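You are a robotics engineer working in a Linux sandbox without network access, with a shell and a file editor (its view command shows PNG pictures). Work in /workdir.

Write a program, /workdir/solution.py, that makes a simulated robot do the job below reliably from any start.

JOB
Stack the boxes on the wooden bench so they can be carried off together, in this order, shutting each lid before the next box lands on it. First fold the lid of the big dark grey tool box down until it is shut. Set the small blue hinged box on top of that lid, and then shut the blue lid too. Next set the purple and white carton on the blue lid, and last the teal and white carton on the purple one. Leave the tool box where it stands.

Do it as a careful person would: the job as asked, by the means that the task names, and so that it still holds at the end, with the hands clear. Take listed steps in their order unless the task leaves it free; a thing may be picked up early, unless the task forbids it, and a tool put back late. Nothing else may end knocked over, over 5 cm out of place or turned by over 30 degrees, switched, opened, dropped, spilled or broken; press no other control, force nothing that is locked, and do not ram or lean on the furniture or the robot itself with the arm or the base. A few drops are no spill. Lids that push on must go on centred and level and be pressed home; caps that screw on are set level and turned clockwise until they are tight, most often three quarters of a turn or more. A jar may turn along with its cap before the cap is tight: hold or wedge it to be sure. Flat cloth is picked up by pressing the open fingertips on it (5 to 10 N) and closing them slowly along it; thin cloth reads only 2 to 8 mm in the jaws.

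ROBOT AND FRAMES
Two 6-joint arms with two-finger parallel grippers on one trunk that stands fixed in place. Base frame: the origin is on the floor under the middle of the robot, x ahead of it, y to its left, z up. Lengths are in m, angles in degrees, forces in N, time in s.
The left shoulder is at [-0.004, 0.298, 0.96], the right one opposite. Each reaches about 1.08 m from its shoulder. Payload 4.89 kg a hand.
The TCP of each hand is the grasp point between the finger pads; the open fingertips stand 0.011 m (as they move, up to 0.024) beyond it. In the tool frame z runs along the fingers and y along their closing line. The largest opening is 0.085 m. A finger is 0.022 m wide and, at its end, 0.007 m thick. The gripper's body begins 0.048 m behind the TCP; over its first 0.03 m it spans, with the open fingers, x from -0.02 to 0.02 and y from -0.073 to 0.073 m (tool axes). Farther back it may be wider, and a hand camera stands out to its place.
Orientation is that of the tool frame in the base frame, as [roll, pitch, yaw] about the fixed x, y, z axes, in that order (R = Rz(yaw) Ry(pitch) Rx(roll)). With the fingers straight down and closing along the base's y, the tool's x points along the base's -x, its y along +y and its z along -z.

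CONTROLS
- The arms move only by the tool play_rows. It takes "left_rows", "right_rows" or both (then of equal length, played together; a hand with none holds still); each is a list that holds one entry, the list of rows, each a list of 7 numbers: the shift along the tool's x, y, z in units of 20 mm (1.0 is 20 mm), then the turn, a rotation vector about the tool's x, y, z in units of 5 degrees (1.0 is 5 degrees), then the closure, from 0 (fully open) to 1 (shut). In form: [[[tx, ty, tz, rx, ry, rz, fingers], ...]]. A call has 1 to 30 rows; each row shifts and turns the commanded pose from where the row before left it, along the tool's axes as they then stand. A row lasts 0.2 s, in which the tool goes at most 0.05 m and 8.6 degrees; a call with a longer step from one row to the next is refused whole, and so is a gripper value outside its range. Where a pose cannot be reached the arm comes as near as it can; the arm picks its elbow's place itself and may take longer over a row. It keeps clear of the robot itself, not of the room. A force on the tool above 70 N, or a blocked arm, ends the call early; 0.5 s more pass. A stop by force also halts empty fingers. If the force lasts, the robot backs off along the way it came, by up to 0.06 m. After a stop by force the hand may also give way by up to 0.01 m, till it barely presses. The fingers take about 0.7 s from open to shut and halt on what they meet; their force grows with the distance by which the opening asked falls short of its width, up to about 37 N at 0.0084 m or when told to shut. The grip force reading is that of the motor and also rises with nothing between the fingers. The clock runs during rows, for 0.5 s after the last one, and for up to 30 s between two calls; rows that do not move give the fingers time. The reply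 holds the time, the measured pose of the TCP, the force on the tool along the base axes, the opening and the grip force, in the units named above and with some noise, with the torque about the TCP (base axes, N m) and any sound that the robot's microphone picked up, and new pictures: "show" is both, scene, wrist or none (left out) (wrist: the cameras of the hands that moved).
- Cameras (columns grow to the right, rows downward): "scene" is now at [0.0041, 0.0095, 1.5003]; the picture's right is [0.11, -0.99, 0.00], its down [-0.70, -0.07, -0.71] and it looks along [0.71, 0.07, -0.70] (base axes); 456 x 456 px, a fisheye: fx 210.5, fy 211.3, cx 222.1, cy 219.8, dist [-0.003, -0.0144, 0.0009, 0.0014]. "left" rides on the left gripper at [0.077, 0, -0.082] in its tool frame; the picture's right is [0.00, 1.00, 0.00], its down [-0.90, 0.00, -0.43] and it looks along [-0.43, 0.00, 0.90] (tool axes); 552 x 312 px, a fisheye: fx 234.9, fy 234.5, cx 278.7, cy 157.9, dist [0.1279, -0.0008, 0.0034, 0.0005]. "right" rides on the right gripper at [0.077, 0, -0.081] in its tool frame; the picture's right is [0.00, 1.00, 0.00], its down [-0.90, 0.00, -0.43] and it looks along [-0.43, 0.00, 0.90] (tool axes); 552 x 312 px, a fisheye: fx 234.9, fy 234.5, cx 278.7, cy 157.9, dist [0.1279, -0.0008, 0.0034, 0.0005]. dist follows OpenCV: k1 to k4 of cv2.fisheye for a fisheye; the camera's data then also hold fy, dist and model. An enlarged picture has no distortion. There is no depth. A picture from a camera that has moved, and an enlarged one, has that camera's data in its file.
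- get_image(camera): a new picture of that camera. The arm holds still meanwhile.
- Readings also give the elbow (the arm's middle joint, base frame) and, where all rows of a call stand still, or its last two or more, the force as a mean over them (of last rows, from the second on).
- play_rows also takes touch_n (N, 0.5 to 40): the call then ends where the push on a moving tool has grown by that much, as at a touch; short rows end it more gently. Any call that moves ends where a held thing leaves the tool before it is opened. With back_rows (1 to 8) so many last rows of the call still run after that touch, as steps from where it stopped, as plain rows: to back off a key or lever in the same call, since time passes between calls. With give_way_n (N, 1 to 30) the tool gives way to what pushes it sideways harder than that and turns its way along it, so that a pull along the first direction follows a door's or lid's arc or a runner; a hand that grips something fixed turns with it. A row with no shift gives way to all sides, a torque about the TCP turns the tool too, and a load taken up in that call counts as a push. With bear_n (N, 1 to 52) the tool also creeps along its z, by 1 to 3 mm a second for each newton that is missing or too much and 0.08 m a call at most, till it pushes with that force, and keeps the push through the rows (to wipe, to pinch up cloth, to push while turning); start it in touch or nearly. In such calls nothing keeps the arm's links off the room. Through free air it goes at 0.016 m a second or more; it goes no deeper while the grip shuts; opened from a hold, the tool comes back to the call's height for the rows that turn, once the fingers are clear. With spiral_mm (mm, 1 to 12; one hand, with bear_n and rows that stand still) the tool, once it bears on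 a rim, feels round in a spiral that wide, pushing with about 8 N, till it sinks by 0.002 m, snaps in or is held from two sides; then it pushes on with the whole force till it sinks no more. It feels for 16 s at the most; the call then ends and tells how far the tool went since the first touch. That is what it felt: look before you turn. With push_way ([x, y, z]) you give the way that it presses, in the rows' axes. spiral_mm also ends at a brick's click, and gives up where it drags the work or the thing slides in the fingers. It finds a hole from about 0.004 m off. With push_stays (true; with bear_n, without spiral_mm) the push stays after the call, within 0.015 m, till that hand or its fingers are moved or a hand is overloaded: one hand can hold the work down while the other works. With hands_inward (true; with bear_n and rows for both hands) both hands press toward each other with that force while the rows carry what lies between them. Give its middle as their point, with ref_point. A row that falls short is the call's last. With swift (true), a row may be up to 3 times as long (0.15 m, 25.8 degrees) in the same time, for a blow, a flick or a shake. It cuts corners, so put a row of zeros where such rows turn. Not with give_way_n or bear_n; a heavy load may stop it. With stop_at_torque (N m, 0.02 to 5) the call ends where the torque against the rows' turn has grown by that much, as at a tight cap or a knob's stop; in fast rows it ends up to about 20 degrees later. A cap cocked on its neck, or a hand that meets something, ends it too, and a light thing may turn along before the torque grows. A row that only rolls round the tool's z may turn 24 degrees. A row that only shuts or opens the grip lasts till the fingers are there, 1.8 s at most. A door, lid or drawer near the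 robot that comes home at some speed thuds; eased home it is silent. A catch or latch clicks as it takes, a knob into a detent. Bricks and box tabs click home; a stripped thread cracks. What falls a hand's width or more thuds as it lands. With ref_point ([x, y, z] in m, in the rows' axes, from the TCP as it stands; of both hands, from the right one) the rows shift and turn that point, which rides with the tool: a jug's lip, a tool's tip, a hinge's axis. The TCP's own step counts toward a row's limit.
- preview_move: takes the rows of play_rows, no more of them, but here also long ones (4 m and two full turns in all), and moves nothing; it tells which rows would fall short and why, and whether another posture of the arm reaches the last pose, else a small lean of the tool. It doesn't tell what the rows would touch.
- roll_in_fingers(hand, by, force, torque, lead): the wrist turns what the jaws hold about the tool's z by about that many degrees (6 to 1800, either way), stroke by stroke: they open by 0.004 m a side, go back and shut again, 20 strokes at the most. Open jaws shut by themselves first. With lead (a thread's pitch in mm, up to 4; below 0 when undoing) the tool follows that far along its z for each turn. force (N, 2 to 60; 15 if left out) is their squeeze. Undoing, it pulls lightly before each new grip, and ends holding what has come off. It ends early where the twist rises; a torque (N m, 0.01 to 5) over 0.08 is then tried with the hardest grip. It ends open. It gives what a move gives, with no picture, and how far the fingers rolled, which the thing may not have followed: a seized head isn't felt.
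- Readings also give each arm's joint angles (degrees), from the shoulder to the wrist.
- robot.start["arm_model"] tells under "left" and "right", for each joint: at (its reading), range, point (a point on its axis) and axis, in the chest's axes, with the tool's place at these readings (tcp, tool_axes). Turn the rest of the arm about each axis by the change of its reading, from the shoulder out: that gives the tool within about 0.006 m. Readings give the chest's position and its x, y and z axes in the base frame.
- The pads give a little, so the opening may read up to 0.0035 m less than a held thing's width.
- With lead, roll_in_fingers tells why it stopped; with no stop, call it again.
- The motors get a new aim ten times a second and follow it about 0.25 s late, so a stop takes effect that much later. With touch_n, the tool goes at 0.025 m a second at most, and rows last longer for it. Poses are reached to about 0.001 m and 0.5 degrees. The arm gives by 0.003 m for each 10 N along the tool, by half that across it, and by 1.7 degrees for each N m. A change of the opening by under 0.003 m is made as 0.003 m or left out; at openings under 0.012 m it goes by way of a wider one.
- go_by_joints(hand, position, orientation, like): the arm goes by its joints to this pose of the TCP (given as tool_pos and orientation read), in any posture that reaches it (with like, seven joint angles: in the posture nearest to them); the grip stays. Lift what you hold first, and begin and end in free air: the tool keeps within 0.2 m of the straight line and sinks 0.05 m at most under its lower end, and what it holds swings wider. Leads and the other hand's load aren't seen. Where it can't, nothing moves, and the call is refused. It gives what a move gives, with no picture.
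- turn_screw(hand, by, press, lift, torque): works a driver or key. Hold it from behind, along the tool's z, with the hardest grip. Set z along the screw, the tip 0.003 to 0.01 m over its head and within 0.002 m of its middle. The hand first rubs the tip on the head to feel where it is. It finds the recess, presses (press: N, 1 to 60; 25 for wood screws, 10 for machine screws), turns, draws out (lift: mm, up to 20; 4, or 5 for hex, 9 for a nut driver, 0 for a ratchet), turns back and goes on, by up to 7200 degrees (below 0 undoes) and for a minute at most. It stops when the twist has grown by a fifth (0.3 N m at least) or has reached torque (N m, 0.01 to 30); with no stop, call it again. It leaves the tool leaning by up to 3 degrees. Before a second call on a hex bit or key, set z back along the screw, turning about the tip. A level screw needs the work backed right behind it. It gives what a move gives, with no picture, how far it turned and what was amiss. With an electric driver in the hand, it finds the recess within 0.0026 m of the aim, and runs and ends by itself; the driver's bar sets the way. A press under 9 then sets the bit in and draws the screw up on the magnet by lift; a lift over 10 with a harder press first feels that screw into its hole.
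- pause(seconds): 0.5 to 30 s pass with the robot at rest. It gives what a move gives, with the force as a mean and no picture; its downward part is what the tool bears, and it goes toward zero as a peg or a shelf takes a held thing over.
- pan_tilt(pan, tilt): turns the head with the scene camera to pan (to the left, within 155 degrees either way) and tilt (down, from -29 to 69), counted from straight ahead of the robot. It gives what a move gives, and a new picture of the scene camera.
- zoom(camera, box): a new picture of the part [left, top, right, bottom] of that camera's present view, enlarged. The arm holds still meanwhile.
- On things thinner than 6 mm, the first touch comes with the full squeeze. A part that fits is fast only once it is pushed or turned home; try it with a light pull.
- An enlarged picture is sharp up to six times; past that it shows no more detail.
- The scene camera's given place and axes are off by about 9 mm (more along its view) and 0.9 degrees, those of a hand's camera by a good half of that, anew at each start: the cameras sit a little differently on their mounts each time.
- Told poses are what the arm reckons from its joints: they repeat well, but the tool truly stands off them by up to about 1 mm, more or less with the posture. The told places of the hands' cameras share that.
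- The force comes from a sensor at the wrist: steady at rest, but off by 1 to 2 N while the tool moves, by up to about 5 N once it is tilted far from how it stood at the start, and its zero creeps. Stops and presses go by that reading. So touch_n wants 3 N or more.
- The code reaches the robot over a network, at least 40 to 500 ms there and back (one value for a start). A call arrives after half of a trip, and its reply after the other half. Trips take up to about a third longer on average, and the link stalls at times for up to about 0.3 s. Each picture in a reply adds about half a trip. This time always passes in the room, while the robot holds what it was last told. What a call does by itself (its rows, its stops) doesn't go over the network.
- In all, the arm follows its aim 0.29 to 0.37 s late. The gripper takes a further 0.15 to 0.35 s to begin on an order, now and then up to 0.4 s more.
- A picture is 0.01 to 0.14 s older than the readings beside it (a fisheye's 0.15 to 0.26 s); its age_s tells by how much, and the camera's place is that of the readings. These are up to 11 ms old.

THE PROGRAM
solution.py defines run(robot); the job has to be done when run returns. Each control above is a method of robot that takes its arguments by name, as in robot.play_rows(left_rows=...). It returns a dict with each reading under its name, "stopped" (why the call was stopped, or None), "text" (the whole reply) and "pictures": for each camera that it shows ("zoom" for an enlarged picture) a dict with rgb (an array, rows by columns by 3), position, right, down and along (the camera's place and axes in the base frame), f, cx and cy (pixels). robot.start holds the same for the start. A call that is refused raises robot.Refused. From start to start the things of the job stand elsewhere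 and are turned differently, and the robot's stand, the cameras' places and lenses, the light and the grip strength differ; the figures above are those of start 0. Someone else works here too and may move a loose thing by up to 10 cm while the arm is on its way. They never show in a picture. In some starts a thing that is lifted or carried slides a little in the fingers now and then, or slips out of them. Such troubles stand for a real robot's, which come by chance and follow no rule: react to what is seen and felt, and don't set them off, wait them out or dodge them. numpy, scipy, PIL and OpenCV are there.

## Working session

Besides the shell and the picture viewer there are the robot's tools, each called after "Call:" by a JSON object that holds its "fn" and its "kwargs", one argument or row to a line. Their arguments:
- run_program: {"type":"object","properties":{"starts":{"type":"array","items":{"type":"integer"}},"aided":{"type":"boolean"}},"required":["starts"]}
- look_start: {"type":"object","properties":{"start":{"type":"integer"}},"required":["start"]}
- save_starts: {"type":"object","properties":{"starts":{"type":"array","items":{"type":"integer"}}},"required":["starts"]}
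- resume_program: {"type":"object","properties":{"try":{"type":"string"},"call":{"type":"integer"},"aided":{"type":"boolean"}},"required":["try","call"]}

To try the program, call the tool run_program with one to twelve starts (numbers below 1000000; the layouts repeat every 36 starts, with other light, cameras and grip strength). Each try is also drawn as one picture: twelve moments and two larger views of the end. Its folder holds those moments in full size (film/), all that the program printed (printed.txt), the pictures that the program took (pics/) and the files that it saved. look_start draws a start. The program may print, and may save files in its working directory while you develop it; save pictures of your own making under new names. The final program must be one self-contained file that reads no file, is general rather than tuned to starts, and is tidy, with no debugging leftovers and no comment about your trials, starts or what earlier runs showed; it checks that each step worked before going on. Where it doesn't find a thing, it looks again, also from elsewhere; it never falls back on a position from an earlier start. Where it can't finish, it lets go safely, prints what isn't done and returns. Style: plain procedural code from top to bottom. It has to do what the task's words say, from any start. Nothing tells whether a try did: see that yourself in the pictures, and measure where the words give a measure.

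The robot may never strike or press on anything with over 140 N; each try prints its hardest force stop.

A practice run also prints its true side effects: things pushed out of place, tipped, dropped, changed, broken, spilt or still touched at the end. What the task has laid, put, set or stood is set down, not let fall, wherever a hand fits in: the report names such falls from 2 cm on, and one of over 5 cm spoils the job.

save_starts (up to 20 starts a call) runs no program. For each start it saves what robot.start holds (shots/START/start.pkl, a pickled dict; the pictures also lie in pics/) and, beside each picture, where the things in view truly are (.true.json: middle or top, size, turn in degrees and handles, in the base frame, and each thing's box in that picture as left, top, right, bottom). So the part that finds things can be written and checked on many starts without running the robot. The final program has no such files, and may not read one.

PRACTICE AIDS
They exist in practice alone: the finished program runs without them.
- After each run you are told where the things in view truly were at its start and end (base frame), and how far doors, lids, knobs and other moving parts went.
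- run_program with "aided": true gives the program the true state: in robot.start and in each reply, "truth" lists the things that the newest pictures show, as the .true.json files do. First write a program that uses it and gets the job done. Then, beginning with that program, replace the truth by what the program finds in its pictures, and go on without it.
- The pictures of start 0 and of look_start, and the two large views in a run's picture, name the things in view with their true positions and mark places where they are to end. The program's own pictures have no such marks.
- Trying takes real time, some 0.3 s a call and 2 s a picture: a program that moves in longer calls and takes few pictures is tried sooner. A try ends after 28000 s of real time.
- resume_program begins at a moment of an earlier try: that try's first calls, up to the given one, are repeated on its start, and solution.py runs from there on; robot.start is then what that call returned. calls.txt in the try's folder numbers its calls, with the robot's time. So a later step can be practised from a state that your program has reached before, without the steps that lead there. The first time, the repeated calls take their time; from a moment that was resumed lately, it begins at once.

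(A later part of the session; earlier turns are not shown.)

View /workdir/runs/019_start16/film.png

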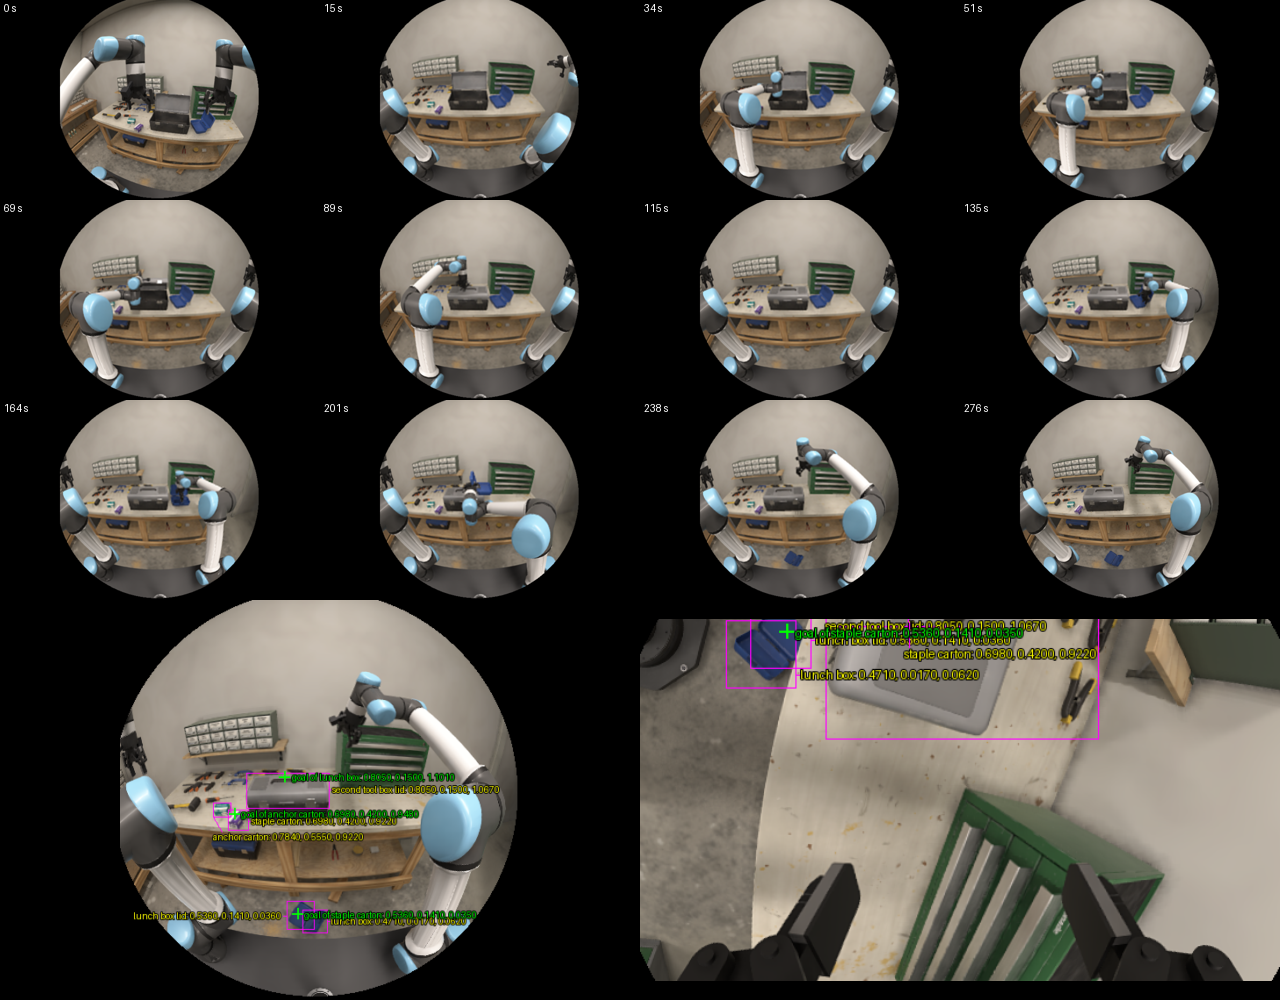

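```bash
cd /workdir && ls && wc -l src/* && cat build.sh && cat src/10_head.py src/15_things.py src/20_arm.py
```

```text
__pycache__
build.sh
dev
final.py
pics
runs
shots
solution.py
src
start0
   96 src/10_head.py
   88 src/15_things.py
  116 src/20_arm.py
  106 src/30_move.py
  225 src/40_see.py
  131 src/45_find.py
  174 src/50_plan.py
  146 src/60_lids.py
  157 src/70_stack.py
 1239 total
#!/bin/sh
cd /workdir
cat src/*.py > final.py
if [ "$1" = final ]; then cp final.py solution.py; else cat final.py dev/hooks.py $1 > solution.py; fi
python3 -m py_compile solution.py && python3 -m pyflakes final.py 2>/dev/null
wc -l final.py
"""Shut the tool box and stack the blue hinged box, the purple carton and the teal carton on it."""
import itertools

import numpy as np
import cv2
from scipy.ndimage import binary_fill_holes, map_coordinates
from scipy.optimize import least_squares, minimize
from scipy.spatial.transform import Rotation

UP = np.array([0.0, 0.0, 1.0])
SIDE = {'left': 1.0, 'right': -1.0}
BENCH_Z = 0.9

# Arm and hand (m).
SHOULDER = np.array([0.06, 0.42, 0.96])
UPPER_ARM, FOREARM, WRIST_SIDE, WRIST_LINK, HAND = 0.425, 0.392, 0.134, 0.1, 0.242
OPEN = 0.085


class Unfinished(Exception):
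    """A step of the job cannot be done."""


# ---------------------------------------------------------------- geometry

def turn(axis, degrees):
    """Rotation matrix about the x, y or z axis."""
    c, s = np.cos(np.radians(degrees)), np.sin(np.radians(degrees))
    return np.array({'x': [[1, 0, 0], [0, c, -s], [0, s, c]],
                     'y': [[c, 0, s], [0, 1, 0], [-s, 0, c]],
                     'z': [[c, -s, 0], [s, c, 0], [0, 0, 1]]}[axis])


def spin(vector):
    """Rotation matrix of a rotation vector."""
    return cv2.Rodrigues(np.array(vector, float))[0]


def unit(v):
    return np.array(v, float) / np.linalg.norm(v)


def pose(p, R=np.eye(3)):
    T = np.eye(4)
    T[:3, :3], T[:3, 3] = R, p
    return T


def inverse(T):
    return pose(-T[:3, :3].T @ T[:3, 3], T[:3, :3].T)


def apply(T, points):
    return np.asarray(points, float) @ T[:3, :3].T + T[:3, 3]


def shifted(T, shift):
    return pose(T[:3, 3] + shift, T[:3, :3])


def backed(T, distance):
    """The tool pose drawn back along its fingers."""
    return shifted(T, -distance * T[:3, 2])


def yaw_of(T):
    return np.degrees(np.arctan2(T[1, 0], T[0, 0]))


def wrap(degrees):
    return (degrees + 180) % 360 - 180


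def difference(A, B):
    """Distance (m) and angle (degrees) between two poses."""
    cosine = (np.trace(A[:3, :3].T @ B[:3, :3]) - 1) / 2
    return np.linalg.norm(A[:3, 3] - B[:3, 3]), np.degrees(np.arccos(np.clip(cosine, -1, 1)))


def pointing(heading=0.0, lean=0.0, roll=0.0):
    """Tool axes: fingers down, leant toward the heading, then rolled about themselves."""
    return turn('z', heading) @ turn('y', 180 - lean) @ turn('z', roll)


def between(A, B, step, degrees=7.5):
    """Evenly spaced poses after A up to B."""
    distance, angle = difference(A, B)
    n = max(1, int(np.ceil(max(distance / step, angle / degrees))))
    vector = Rotation.from_matrix(A[:3, :3].T @ B[:3, :3]).as_rotvec()
    return [pose(A[:3, 3] + (B[:3, 3] - A[:3, 3]) * k / n, A[:3, :3] @ spin(vector * k / n))
            for k in range(1, n + 1)]


def through(poses, step, degrees=7.5):
    return [T for A, B in zip(poses, poses[1:]) for T in between(A, B, step, degrees)]



# ---------------------------------------------------------------- the things
# A thing's frame lies in the middle of its foot with z up. A box has its hinge toward +x,
# a carton its length along x and its white stripe toward -y.

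TOOL_BOX, BLUE_BOX, PURPLE, TEAL = 'tool box', 'blue box', 'purple carton', 'teal carton'
ORDER = [TOOL_BOX, BLUE_BOX, PURPLE, TEAL]
SIZE = {TOOL_BOX: (0.104, 0.2, 0.123), BLUE_BOX: (0.069, 0.105, 0.043),
        PURPLE: (0.045, 0.03, 0.045), TEAL: (0.045, 0.03, 0.045)}      # half x, half y, height
HINGE = {TOOL_BOX: (0.106, 0, 0.124), BLUE_BOX: (0.071, 0, 0.045)}
LID_DEPTH = {TOOL_BOX: 0.055, BLUE_BOX: 0.03}
TAPER = {TOOL_BOX: 0.008, BLUE_BOX: 0.004}
LID_OPEN = 105.0
HANDLE = (0.011, 0.085, 0.019)
STRIPE = 0.017


def lid_frame(name, angle):
    """The lid's frame on its hinge: it reaches along -x, and its top faces +z."""
    return pose(HINGE[name], turn('y', angle))


def top_of(name):
    """Height of the flat top of a shut box or a carton."""
    return HINGE[name][2] + LID_DEPTH[name] if name in HINGE else SIZE[name][2]


def ring(half_x, half_y, z, radius=0.0):
    """Points round a level rectangle with rounded corners."""
    return np.array([[sx * (half_x - radius + radius * np.cos(a)), sy * (half_y - radius + radius * np.sin(a)), z]
                     for sx in (1, -1) for sy in (1, -1) for a in np.radians([0, 30, 60, 90] if radius else [0])])


def solids(name, angle=0.0):
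    """The thing's convex parts as point sets in its own frame, the lid last."""
    x, y, z = SIZE[name]
    if name not in HINGE:
        return [np.vstack([ring(x, y, 0), ring(x, y, z)])]
    taper, depth, corner = TAPER[name], LID_DEPTH[name], 0.018
    body = np.vstack([ring(x - taper, y - taper, 0, corner), ring(x, y, z, corner)])
    lid = np.vstack([ring(x, y, 0, corner), ring(x, y, depth - 0.008, corner), ring(x - 0.006, y - 0.006, depth, corner)])
    return [body, apply(lid_frame(name, angle), lid - [HINGE[name][0], 0, 0])]


def block(T, low, high):
    """An obstacle: the box from corner low to corner high in the frame T."""
    low, high = np.array(low, float), np.array(high, float)
    return inverse(T @ pose((low + high) / 2)), (high - low) / 2


BENCH = block(np.eye(4), [0.5, -1.0, 0.5], [1.6, 1.5, BENCH_Z])


def blocks_of(name, T, angle=0.0):
    """The thing as obstacles, its body first."""
    x, y, z = SIZE[name]
    found = [block(T, [-x, -y, 0], [x, y, z])]
    if name in HINGE:
        lid, middle, depth = T @ lid_frame(name, angle), -HINGE[name][0], LID_DEPTH[name]
        found.append(block(lid, [middle - x - 0.008, -y, 0], [0, y, depth]))
        if name == TOOL_BOX:
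            found.append(block(lid, [middle - HANDLE[0], -HANDLE[1], depth],
                               [middle + HANDLE[0], HANDLE[1], depth + HANDLE[2]]))
    return found


def skin(name, angle=0.0):
    """Points over the thing's surface in its own frame, as balls of no size."""
    points = []
    for into, half in blocks_of(name, np.eye(4), angle):
        lines = [np.linspace(-h, h, int(h / 0.018) + 2) for h in half]
        points.append(apply(inverse(into), np.stack(np.meshgrid(*lines), axis=-1).reshape(-1, 3)))
    points = np.vstack(points)
    return np.column_stack([points, np.zeros(len(points))])


def standing(x, y, yaw, z=BENCH_Z):
    return pose([x, y, z], turn('z', yaw))


def obstacles(state, but=()):
    """The furniture and the things, as far as they have been seen."""
    blocks = list(state['furniture'])
    for name, T in state['at'].items():
        if name not in but:
            blocks += blocks_of(name, T, state['lid'].get(name, 0.0))
    return blocks

# ---------------------------------------------------------------- arm model

def arm_frames(hand, q):
    """Tool pose and link points for joint angles in degrees."""
    s = SIDE[hand]
    heading, upper, lower = np.radians([-s * q[0], q[1], q[1] + q[2]])
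    pitch, swing, roll = np.radians([q[3] - q[1] - q[2], q[4], s * q[5]])
    ahead = np.array([np.cos(heading), np.sin(heading), 0])
    left = np.array([-ahead[1], ahead[0], 0])
    shoulder = SHOULDER * [1, s, 1]
    elbow = shoulder + UPPER_ARM * (np.sin(upper) * ahead + np.cos(upper) * UP)
    wrist1 = elbow + FOREARM * (np.sin(lower) * ahead + np.cos(lower) * UP)
    link = np.cos(pitch) * ahead + np.sin(pitch) * UP
    wrist2 = wrist1 - s * WRIST_SIDE * left
    wrist3 = wrist2 + WRIST_LINK * link
    across = np.sin(pitch) * ahead - np.cos(pitch) * UP
    z = np.sin(swing) * across - s * np.cos(swing) * left
    third = np.sin(swing) * left + s * np.cos(swing) * across
    x = -np.cos(roll) * link - np.sin(roll) * third
    tool = pose(wrist3 + HAND * z, np.column_stack([x, np.cross(z, x), z]))
    return tool, (elbow, wrist1, wrist2, wrist3, link, z, s * left)


def joints_for(hand, T, least_bend=16.0):
    """Joint angles for a tool pose with the elbow up, or None where it is out of easy reach."""
    s = SIDE[hand]
    z = T[:3, 2]
    wrist = T[:3, 3] - HAND * z - SHOULDER * [1, s, 1]
    radius = np.hypot(wrist[0], wrist[1])
    if radius < 0.2:
        return None
    heading = np.arctan2(wrist[1], wrist[0]) + s * np.arcsin(WRIST_SIDE / radius)
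    c, n = np.cos(heading), np.sin(heading)
    z_ahead, z_left = c * z[0] + n * z[1], c * z[1] - n * z[0]
    pitch = np.arctan2(z_ahead, -z[2])
    link = np.array([c * np.cos(pitch), n * np.cos(pitch), np.sin(pitch)])
    wrist = wrist - WRIST_LINK * link
    out, high = c * wrist[0] + n * wrist[1], wrist[2]
    cosine = (out ** 2 + high ** 2 - UPPER_ARM ** 2 - FOREARM ** 2) / (2 * UPPER_ARM * FOREARM)
    if not -0.85 < cosine < np.cos(np.radians(least_bend)) or abs(z_left) > 0.9:
        return None
    bend = np.arccos(cosine)
    upper = np.arctan2(out, high) - np.arctan2(FOREARM * np.sin(bend), UPPER_ARM + FOREARM * cosine)
    roll = s * np.arctan2(-link @ T[:3, 1], -link @ T[:3, 0])
    q = np.degrees([-s * heading, upper, bend, pitch + upper + bend, np.arccos(-s * z_left), roll])
    return q if abs(q[5]) < 170 and q[3] < 265 else None


def tip_ahead(width):
    """How far the fingertips stand beyond the TCP at this opening."""
    sine = width / 2 / 0.057 - 0.087
    return 0.011 + 0.057 * (np.sqrt(1 - sine ** 2) - 0.7524)


def finger_balls(width):
    """Balls (x, y, z, radius in the tool frame) that cover the two pads."""
    tip = tip_ahead(width)
    return np.array([[x, s * (width / 2 + r), tip - back, r]
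                     for s in (1, -1) for x in (-0.007, 0.007)
                     for back, r in ((0.004, 0.004), (0.017, 0.005), (0.03, 0.007))])


def body_balls(width):
    """Balls that cover the finger links, the gripper's body and its camera."""
    links = [[x, s * (width / 2 + 0.012), tip_ahead(width) - 0.047, 0.012]
             for s in (1, -1) for x in (-0.008, 0.008)]
    span = 0.028 + 0.33 * width
    palm = [[0, y * span, -0.066, 0.021] for y in (-1, -0.5, 0, 0.5, 1)]
    knuckles = [[0, s * 0.045, -0.092, 0.022] for s in (1, -1)]
    trunk = [[0, 0, z, 0.042] for z in (-0.112, -0.14, -0.17, -0.2)]
    camera = [[0.083, 0, -0.095, 0.024], [0.06, 0, -0.125, 0.016]]
    return np.array(links + palm + knuckles + trunk + camera)


def arm_balls(hand, q):
    elbow, wrist1, wrist2, wrist3, link, z, outward = arm_frames(hand, q)[1]
    balls = [[*(elbow + (wrist1 - elbow) * k), 0.054] for k in (0.2, 0.35, 0.5, 0.65, 0.8)]
    balls += [[*p, 0.062] for p in (wrist1 + 0.02 * outward, wrist1 - 0.04 * outward, wrist2 - 0.025 * link,
                                    wrist2 + 0.03 * link, wrist3, wrist3 - 0.025 * z)]
    return np.array(balls + [[*elbow, 0.07]])


def gap(balls, blocks):
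    """The smallest distance from the balls to the blocks."""
    least = 1.0
    for into, half in blocks:
        outside = np.abs(apply(into, balls[:, :3])) - half
        distance = np.linalg.norm(np.maximum(outside, 0), axis=1) + np.minimum(outside.max(axis=1), 0)
        least = min(least, (distance - balls[:, 3]).min())
    return least


def swept(balls, poses):
    """The balls, given in a moving frame, at each of its poses."""
    return np.vstack([np.column_stack([apply(T, balls[:, :3]), balls[:, 3]]) for T in poses])


def joints_along(hand, poses):
    """Joint angles for each pose, or None where the arm cannot follow them."""
    joints = []
    for T in poses:
        q = joints_for(hand, T)
        if q is None or (joints and np.abs(q - joints[-1]).max() > 90):
            return None
        joints.append(q)
    return joints


def clearance(hand, poses, width, blocks, touched=()):
    """The smallest gap along the poses, or -1 out of reach. The pads may meet the touched blocks."""
    joints = joints_along(hand, poses)
    if joints is None:
        return -1.0
    rest_of_arm = np.vstack([swept(body_balls(width), poses)] + [arm_balls(hand, q) for q in joints])
    return min(gap(swept(finger_balls(width), poses), blocks), gap(rest_of_arm, [*blocks, *touched]))
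```

```bash
cd /workdir && cat src/30_move.py src/40_see.py
```

```text
# ---------------------------------------------------------------- moving

def measured(state, hand):
    reply = state['reply']
    R = Rotation.from_euler('xyz', reply[hand + '_orientation'], degrees=True).as_matrix()
    return pose(reply[hand + '_tool_pos'], R)


def opening(state, hand):
    return state['reply'][hand + '_grip_width']


def force(state, hand):
    return np.array(state['reply'][hand + '_ft_force'])


def play(state, hand, poses, widths=None, **options):
    """Play one row for each pose. Returns why the move was stopped, or None."""
    widths = np.broadcast_to(state['width'][hand] if widths is None else widths, len(poses))
    for first in range(0, len(poses), 30):
        rows, A = [], state['aim'][hand]
        for B, width in zip(poses[first:first + 30], widths[first:first + 30]):
            step = inverse(A) @ B
            vector = Rotation.from_matrix(step[:3, :3]).as_rotvec(degrees=True)
            closure = np.clip(1 - width / OPEN, 0, 1)
            rows.append([float(v) for v in (*(step[:3, 3] / 0.02), *(vector / 5), closure)])
            A, state['width'][hand] = B, float(width)
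        reply = state['reply'] = state['robot'].play_rows(**{hand + '_rows': [rows]}, **options)
        state['heard'] += ' '.join(line for line in reply['text'].split('\n') if line.startswith('heard'))
        state['aim'][hand] = measured(state, hand) if reply['stopped'] else A
        if reply['stopped']:
            return reply['stopped']
    return None


def slide(state, hand, *goals, step=0.02, **options):
    """Move in straight lines through the goals."""
    return play(state, hand, through([state['aim'][hand], *goals], step), **options)


def rest(state, hand, width=None, rows=3):
    """Hold still, with the fingers going to the width; the force reading is then a mean."""
    return play(state, hand, [state['aim'][hand]] * rows, width)


def settle(state, hand):
    """In free air, take up any difference between the aim and where the tool stands."""
    aim, now = state['aim'][hand], measured(state, hand)
    distance, angle = difference(aim, now)
    if distance > 0.002 or angle > 1.0:
        state['aim'][hand] = now
        slide(state, hand, aim)


def joint_path(hand, corners, step=0.04):
    """Tool poses along straight lines in joint space."""
    poses = []
    for a, b in zip(corners, corners[1:]):
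        n = max(1, int(np.abs(b - a).max() / 6) + 1)
        poses += [arm_frames(hand, a + (b - a) * k / n)[0] for k in range(1, n + 1)]
    return through([arm_frames(hand, corners[0])[0]] + poses, step)


def find_path(hand, start, goal, width, blocks):
    """Poses that take the empty hand clear of the blocks from start to goal, or None."""
    a, b = joints_for(hand, start, 2.0), joints_for(hand, goal)
    if a is None or b is None:
        return None
    wanted = min(0.035, *(clearance(hand, [T], width, blocks) - 0.002 for T in (start, goal)))
    chance = np.random.default_rng(0)
    for attempt in range(300):
        corners = [a, b]
        if attempt:
            draw = min(1.0, 0.2 + attempt / 40)
            shares = [chance.random()] if attempt % 2 else [0.25 * chance.random(), 1 - 0.25 * chance.random()]
            corners[1:1] = [a + (b - a) * share + draw * chance.normal([0, -22, 12, -5, 0, 0], [10, 12, 15, 15, 8, 0])
                            for share in shares]
        poses = joint_path(hand, corners)
        if clearance(hand, poses[:-1], width, blocks) >= wanted:
            return poses[:-1] + [goal]
    return None


def travel(state, hand, goal, width=OPEN):
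    """Take the empty hand to the goal, round all that is known to stand in the room."""
    widest = max(width, opening(state, hand))
    path = find_path(hand, state['aim'][hand], goal, widest, obstacles(state))
    if path is None:
        raise Unfinished('the %s hand finds no clear way' % hand)
    stopped = play(state, hand, through([state['aim'][hand]] + path, 0.045, 8.2), width)
    if stopped:
        raise Unfinished('the %s hand was stopped on its way (%s)' % (hand, stopped))
    settle(state, hand)


def park(state, hand):
    """Put the hand aside, out of the other arm's way and out of the head camera's view of the bench."""
    home = pose([0.42, 0.66 * SIDE[hand], 1.36], pointing())
    if difference(state['aim'][hand], home)[0] > 0.01:
        travel(state, hand, home)


def use(state, hand):
    """Make room for this hand."""
    park(state, 'left' if hand == 'right' else 'right')


# ---------------------------------------------------------------- seeing

HUES = {BLUE_BOX: (205, 241, 0.27), PURPLE: (246, 310, 0.15), TEAL: (150, 197, 0.15), 'chest': (80, 148, 0.3)}
BENCH_GRID = np.array([[x, y, BENCH_Z + 0.01] for x in np.arange(0.55, 1.2, 0.008) for y in np.arange(-0.85, 0.85, 0.008)])


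def camera_pose(picture):
    return pose(picture['position'], np.column_stack([picture['right'], picture['down'], picture['along']]))


def look(state, camera, points):
    """An enlarged view round the points, by the head's camera ('scene') or that of a hand."""
    lens = state['lens'][camera]
    if camera == 'scene':
        eye = camera_pose(lens)
    else:
        rest(state, camera, rows=1)
        eye = measured(state, camera) @ state['seat'][camera]
    seen = apply(inverse(eye), points)
    aside = np.linalg.norm(seen[:, :2], axis=1, keepdims=True) + 1e-9
    angle = np.arctan2(aside, seen[:, 2:])
    pixels = [lens['cx'], lens['cy']] + lens['f'] * angle * (1 + lens['dist'][0] * angle ** 2) * seen[:, :2] / aside
    size = np.array(lens['rgb'].shape[1::-1])
    side = np.clip(np.ptp(pixels, axis=0).max() + 16, 90, size.min())
    corner = np.clip((pixels.min(axis=0) + pixels.max(axis=0) - side) / 2, 0, size - side)
    box = [int(v) for v in (*corner, *(corner + side))]
    picture = state['robot'].zoom(camera=camera, box=box)['pictures']['zoom']
    rgb = cv2.GaussianBlur(picture['rgb'], (0, 0), 0.8)
    return {'rgb': rgb, 'hsv': cv2.cvtColor(rgb.astype(np.float32) / 255, cv2.COLOR_RGB2HSV),
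            'eye': camera_pose(picture) @ state['correction'][camera],
            'f': picture['f'], 'middle': np.array([picture['cx'], picture['cy']]),
            'fingers': [] if camera == 'scene' else finger_solids(measured(state, camera), opening(state, camera))}


def finger_solids(tool, width):
    """Convex parts that enclose the gripper as the hand's camera sees it."""
    tip, parts = tip_ahead(width), [np.vstack([ring(0.022, 0.07, -0.048), ring(0.038, 0.07, -0.08)])]
    for s in (1, -1):
        for near, far, half, inner, outer in ((tip - 0.04, tip, 0.011, 0, 0.008), (-0.05, tip - 0.011, 0.009, 0, 0.016),
                                              (-0.05, tip - 0.036, 0.02, -0.006, 0.03)):
            parts.append([[x, s * (width / 2 + y), z] for x in (-half, half) for y in (inner, outer) for z in (near, far)])
        parts.append(parts[-1] + [[x, s * y, -0.055] for x in (-0.02, 0.02) for y in (0.01, 0.073)])
    return [apply(tool, points) for points in parts]


def project(view, points):
    seen = (points - view['eye'][:3, 3]) @ view['eye'][:3, :3]
    return seen[:, :2] / np.maximum(seen[:, 2:], 0.01) * view['f'] + view['middle']


def on_plane(view, pixels, z):
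    """Where the lines of sight through the pixels meet the level plane at height z."""
    eye = view['eye']
    rays = (np.array(pixels, float) - view['middle']) / view['f'] @ eye[:3, :2].T + eye[:3, 2]
    return eye[:3, 3] + rays * (z - eye[2, 3]) / np.minimum(rays[..., 2:], -0.01)


def paint(view, parts):
    """The filled outline of convex parts, 255 inside."""
    canvas = np.zeros(view['rgb'].shape[:2], np.uint8)
    for points in parts:
        corners = (np.clip(project(view, points), -2e4, 2e4) * 16).astype(np.int32)
        cv2.fillConvexPoly(canvas, cv2.convexHull(corners), 255, cv2.LINE_AA, 4)
    return canvas


def morph(image, operation, size):
    size = int(size) // 2 * 2 + 1
    return cv2.morphologyEx(image.astype(np.uint8) if image.dtype == bool else image, operation, np.ones((size, size)))


def coloured(view, name):
    """The pixels that have the thing's colour."""
    hue, saturation, value = cv2.split(view['hsv'])
    if name == TOOL_BOX:
        return (value < 0.45 * np.percentile(value, 85)) & ((saturation < 0.33) | (saturation * value < 0.04))
    low, high, least = HUES[name]
    return binary_fill_holes((hue > low) & (hue < high) & (saturation > least) & (saturation * value > 0.035))


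def sight_gap(eye, points, blocks):
    """How near the lines of sight from the eye to the points come to the blocks."""
    along = np.vstack([points + (eye - points) * k for k in np.linspace(0.04, 0.9, 16)])
    return gap(np.column_stack([along, np.zeros(len(along))]), blocks)


def covered(state, view, names):
    """The pixels that the fingers and these things take up."""
    parts = [apply(state['at'][name], points) for name in names for points in solids(name, state['lid'].get(name, 0))]
    return morph(paint(view, parts + view['fingers']), cv2.MORPH_DILATE, 7) > 0


def fit(view, mask, hidden, parts, place, starts, steps, stripe=None):
    """The values for which place(values) puts the parts best on the mask.

    Also returns how well they fit (0 to 1) and what share of them is in sight.
    A stripe is a patch on the parts that is white instead.
    """
    weights = np.where(mask, 0.7, np.where(hidden, -0.02, -0.3)).astype(np.float32)
    layers = [(parts, weights)]
    if stripe is not None:
        blue = view['rgb'][..., 2].astype(np.float32)
        round_it = (morph(mask, cv2.MORPH_DILATE, 51) > morph(mask, cv2.MORPH_DILATE, 11)) & ~hidden
        whiter = np.clip(blue / np.percentile(blue[round_it], 70) - 1, -0.2, 0.2) if round_it.any() else 0 * blue
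        layers.append(([stripe], np.where(mask, -0.3, np.where(hidden, 0, whiter)).astype(np.float32) - weights))

    def cost(values):
        T, total = place(values), 0.0
        for group, worth in layers:
            canvas = paint(view, [apply(T, points) for points in group])
            x, y, w, h = cv2.boundingRect(canvas)
            total -= np.vdot(worth[y:y + h, x:x + w], canvas[y:y + h, x:x + w].astype(np.float32))
        return float(total)

    def improve(values, scale, rounds):
        simplex = np.vstack([values, values + np.diag(steps) * scale])
        return minimize(cost, values, method='Nelder-Mead', options={'initial_simplex': simplex, 'maxfev': rounds}).x

    tries = [improve(np.array(start, float), 1.0, 80) for start in sorted(starts, key=cost)[:8]]
    best = improve(improve(min(tries, key=cost), 0.5, 130), -0.2, 100)
    placed = [apply(place(best), points) for points in parts]
    inside = paint(view, placed) > 127
    shown = inside & (mask | ~hidden)
    if stripe is None:
        hits = (inside & mask).sum()
    else:
        hits = (shown & (morph(mask, cv2.MORPH_CLOSE, 0.2 * np.sqrt(inside.sum()) + 1) > 0)
                | shown & (paint(view, [apply(place(best), stripe)]) > 127)).sum()
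    astray = (mask & ~inside & (morph(inside, cv2.MORPH_DILATE, 41) > 0)).sum()
    corners = project(view, np.vstack(placed))
    framed = ((corners > 0) & (corners < mask.shape[::-1])).all(axis=1).mean()
    return best, hits / max(1, shown.sum() + astray), framed * shown.sum() / max(1, inside.sum())


def fit_thing(state, view, name, mask, place, starts, steps):
    """Fit the thing's shape, allowing for what stands in front of it."""
    x, y, z = SIZE[name]
    parts = solids(name, state['lid'].get(name, 0))[:1 if name == TOOL_BOX else 2]
    corners = apply(place(np.array(starts[0], float)), np.vstack([ring(x, y, 0.4 * z), ring(x, y, z)]))
    before = [other for other, T in state['at'].items() if other != name
              and sight_gap(view['eye'][:3, 3], corners, blocks_of(other, T, state['lid'].get(other, 0))) < 0.002]
    stripe = None if name in HINGE else ring(x, STRIPE / 2, z) + [0, STRIPE / 2 - y, 0]
    return fit(view, mask, covered(state, view, before), parts, place, starts, steps, stripe)


def levels(state, name, point=None, margin=0.0):
    """Heights of what the thing may stand on; with a point, only of those under it."""
    heights = [BENCH_Z]
    for other in ORDER[:ORDER.index(name)]:
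        if other in state['at'] and not state['lid'].get(other, 0):
            T = state['at'][other]
            if point is None or np.all(np.abs(apply(inverse(T), point)[:2]) < np.add(SIZE[other][:2], margin)):
                heights.append(T[2, 3] + top_of(other))
    return heights


def search(state, view, name):
    """The best pose for the thing in this view, how well it fits and what share of it is in sight."""
    mask = coloured(view, name)
    if name == TOOL_BOX:
        mask &= ~covered(state, view, [])
    solid = morph(mask, cv2.MORPH_OPEN, 9 if name == TOOL_BOX else 3)
    count, labels, stats, middles = cv2.connectedComponentsWithStats(morph(solid, cv2.MORPH_CLOSE, 0 if name in HINGE else 25))
    best = (None, 0.0, 0.0)
    for label in 1 + np.argsort(-stats[1:, cv2.CC_STAT_AREA])[:3]:
        for z in levels(state, name):
            middle = on_plane(view, middles[label], z + 0.7 * SIZE[name][2])
            pixel = np.linalg.norm(middle - view['eye'][:3, 3]) / view['f']
            if (stats[label, cv2.CC_STAT_AREA] * pixel ** 2 < 0.5 * SIZE[name][0] * SIZE[name][1]
                    or not 0.52 < middle[0] < 1.2 or abs(middle[1]) > 0.9 or z not in levels(state, name, middle, 0.03)):
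                continue
            starts = [[*middle[:2], yaw] for yaw in ((0, -15, 15) if name == TOOL_BOX else range(0, 360, 15))]
            if name == BLUE_BOX and state['lid'][name]:
                starts = [[*standing(*start)[:2] @ [-0.04, 0, 0, 1], start[2]] for start in starts]
            if name in state['at']:
                starts.append([*state['at'][name][:2, 3], yaw_of(state['at'][name])])
            near = mask & (morph(labels == label, cv2.MORPH_DILATE, 0.06 / pixel) > 0)
            values, quality, seen = fit_thing(state, view, name, near, lambda v: standing(*v, z), starts, [0.012, 0.012, 10])
            if quality * min(1, seen + 0.4) > best[1] * min(1, best[2] + 0.4):
                best = (standing(*values, z), quality, seen)
    return best


def map_clutter(state, view):
    """Note where this view shows tools and the like on the bench, and where it shows none."""
    _, saturation, value = cv2.split(view['hsv'])
    tools = morph((value < 0.36 * np.percentile(value, 85)) | (saturation > 0.56), cv2.MORPH_OPEN, 3)
    known = morph(covered(state, view, state['at']), cv2.MORPH_DILATE, 9) > 0
    u, v = np.round(project(view, BENCH_GRID)).astype(int).T
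    cells = np.flatnonzero((u >= 0) & (v >= 0) & (u < tools.shape[1]) & (v < tools.shape[0]))
    cells = cells[~known[v[cells], u[cells]]]
    state['clutter'][cells] = tools[v[cells], u[cells]]
    for name, T in state['at'].items():
        state['clutter'][np.all(np.abs(apply(inverse(T), BENCH_GRID)) < np.add(SIZE[name], 0.012), axis=1)] = 0


def calibrate(state, hand):
    """Correct the place of the hand's camera by the outline of its open fingers against the wall."""
    edge = np.array([point for y in (0.0427, -0.0427) for point in
                     [[-0.0107, y, z] for z in (0.001, -0.006, -0.013)] + [[x, y, 0.011] for x in (-0.004, 0, 0.004)]
                     + [[0.0088, y * k, 0.011] for k in (1.05, 1.08, 1.12)]])
    spread = np.array([0.003, 0.003, 0.006, 0.005, 0.005, 0.005])
    for lean, z in ((65, 1.45), (80, 1.5)):
        travel(state, hand, pose([0.55, 0.55 * SIDE[hand], z], pointing(0, lean)))
        view = look(state, hand, apply(state['aim'][hand], edge * [1, 1.35, 1]))
        points = apply(measured(state, hand), edge)
        grey = view['rgb'].mean(axis=2)
        u, v = project(view, points).mean(axis=0).astype(int)
        dark = (grey < 0.62 * np.median(grey[v - 40:v + 40, u - 60:u + 60])).astype(np.uint8)
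        outside = cv2.distanceTransform(1 - dark, cv2.DIST_L2, 0) - cv2.distanceTransform(dark, cv2.DIST_L2, 0)
        outside = cv2.GaussianBlur(outside, (0, 0), 1.0).astype(float)

        def correction(values):
            return pose((values * spread)[:3], spin((values * spread)[3:]))

        def misses(values):
            pixels = project(dict(view, eye=view['eye'] @ correction(values)), points)
            return np.append(map_coordinates(outside, pixels.T[::-1], order=1, mode='nearest') / 0.7, values)

        result = least_squares(misses, np.zeros(6), loss='soft_l1', f_scale=2)
        if np.abs(result.fun[:len(edge)]).max() < 3:
            state['correction'][hand] = correction(result.x)
            return
```

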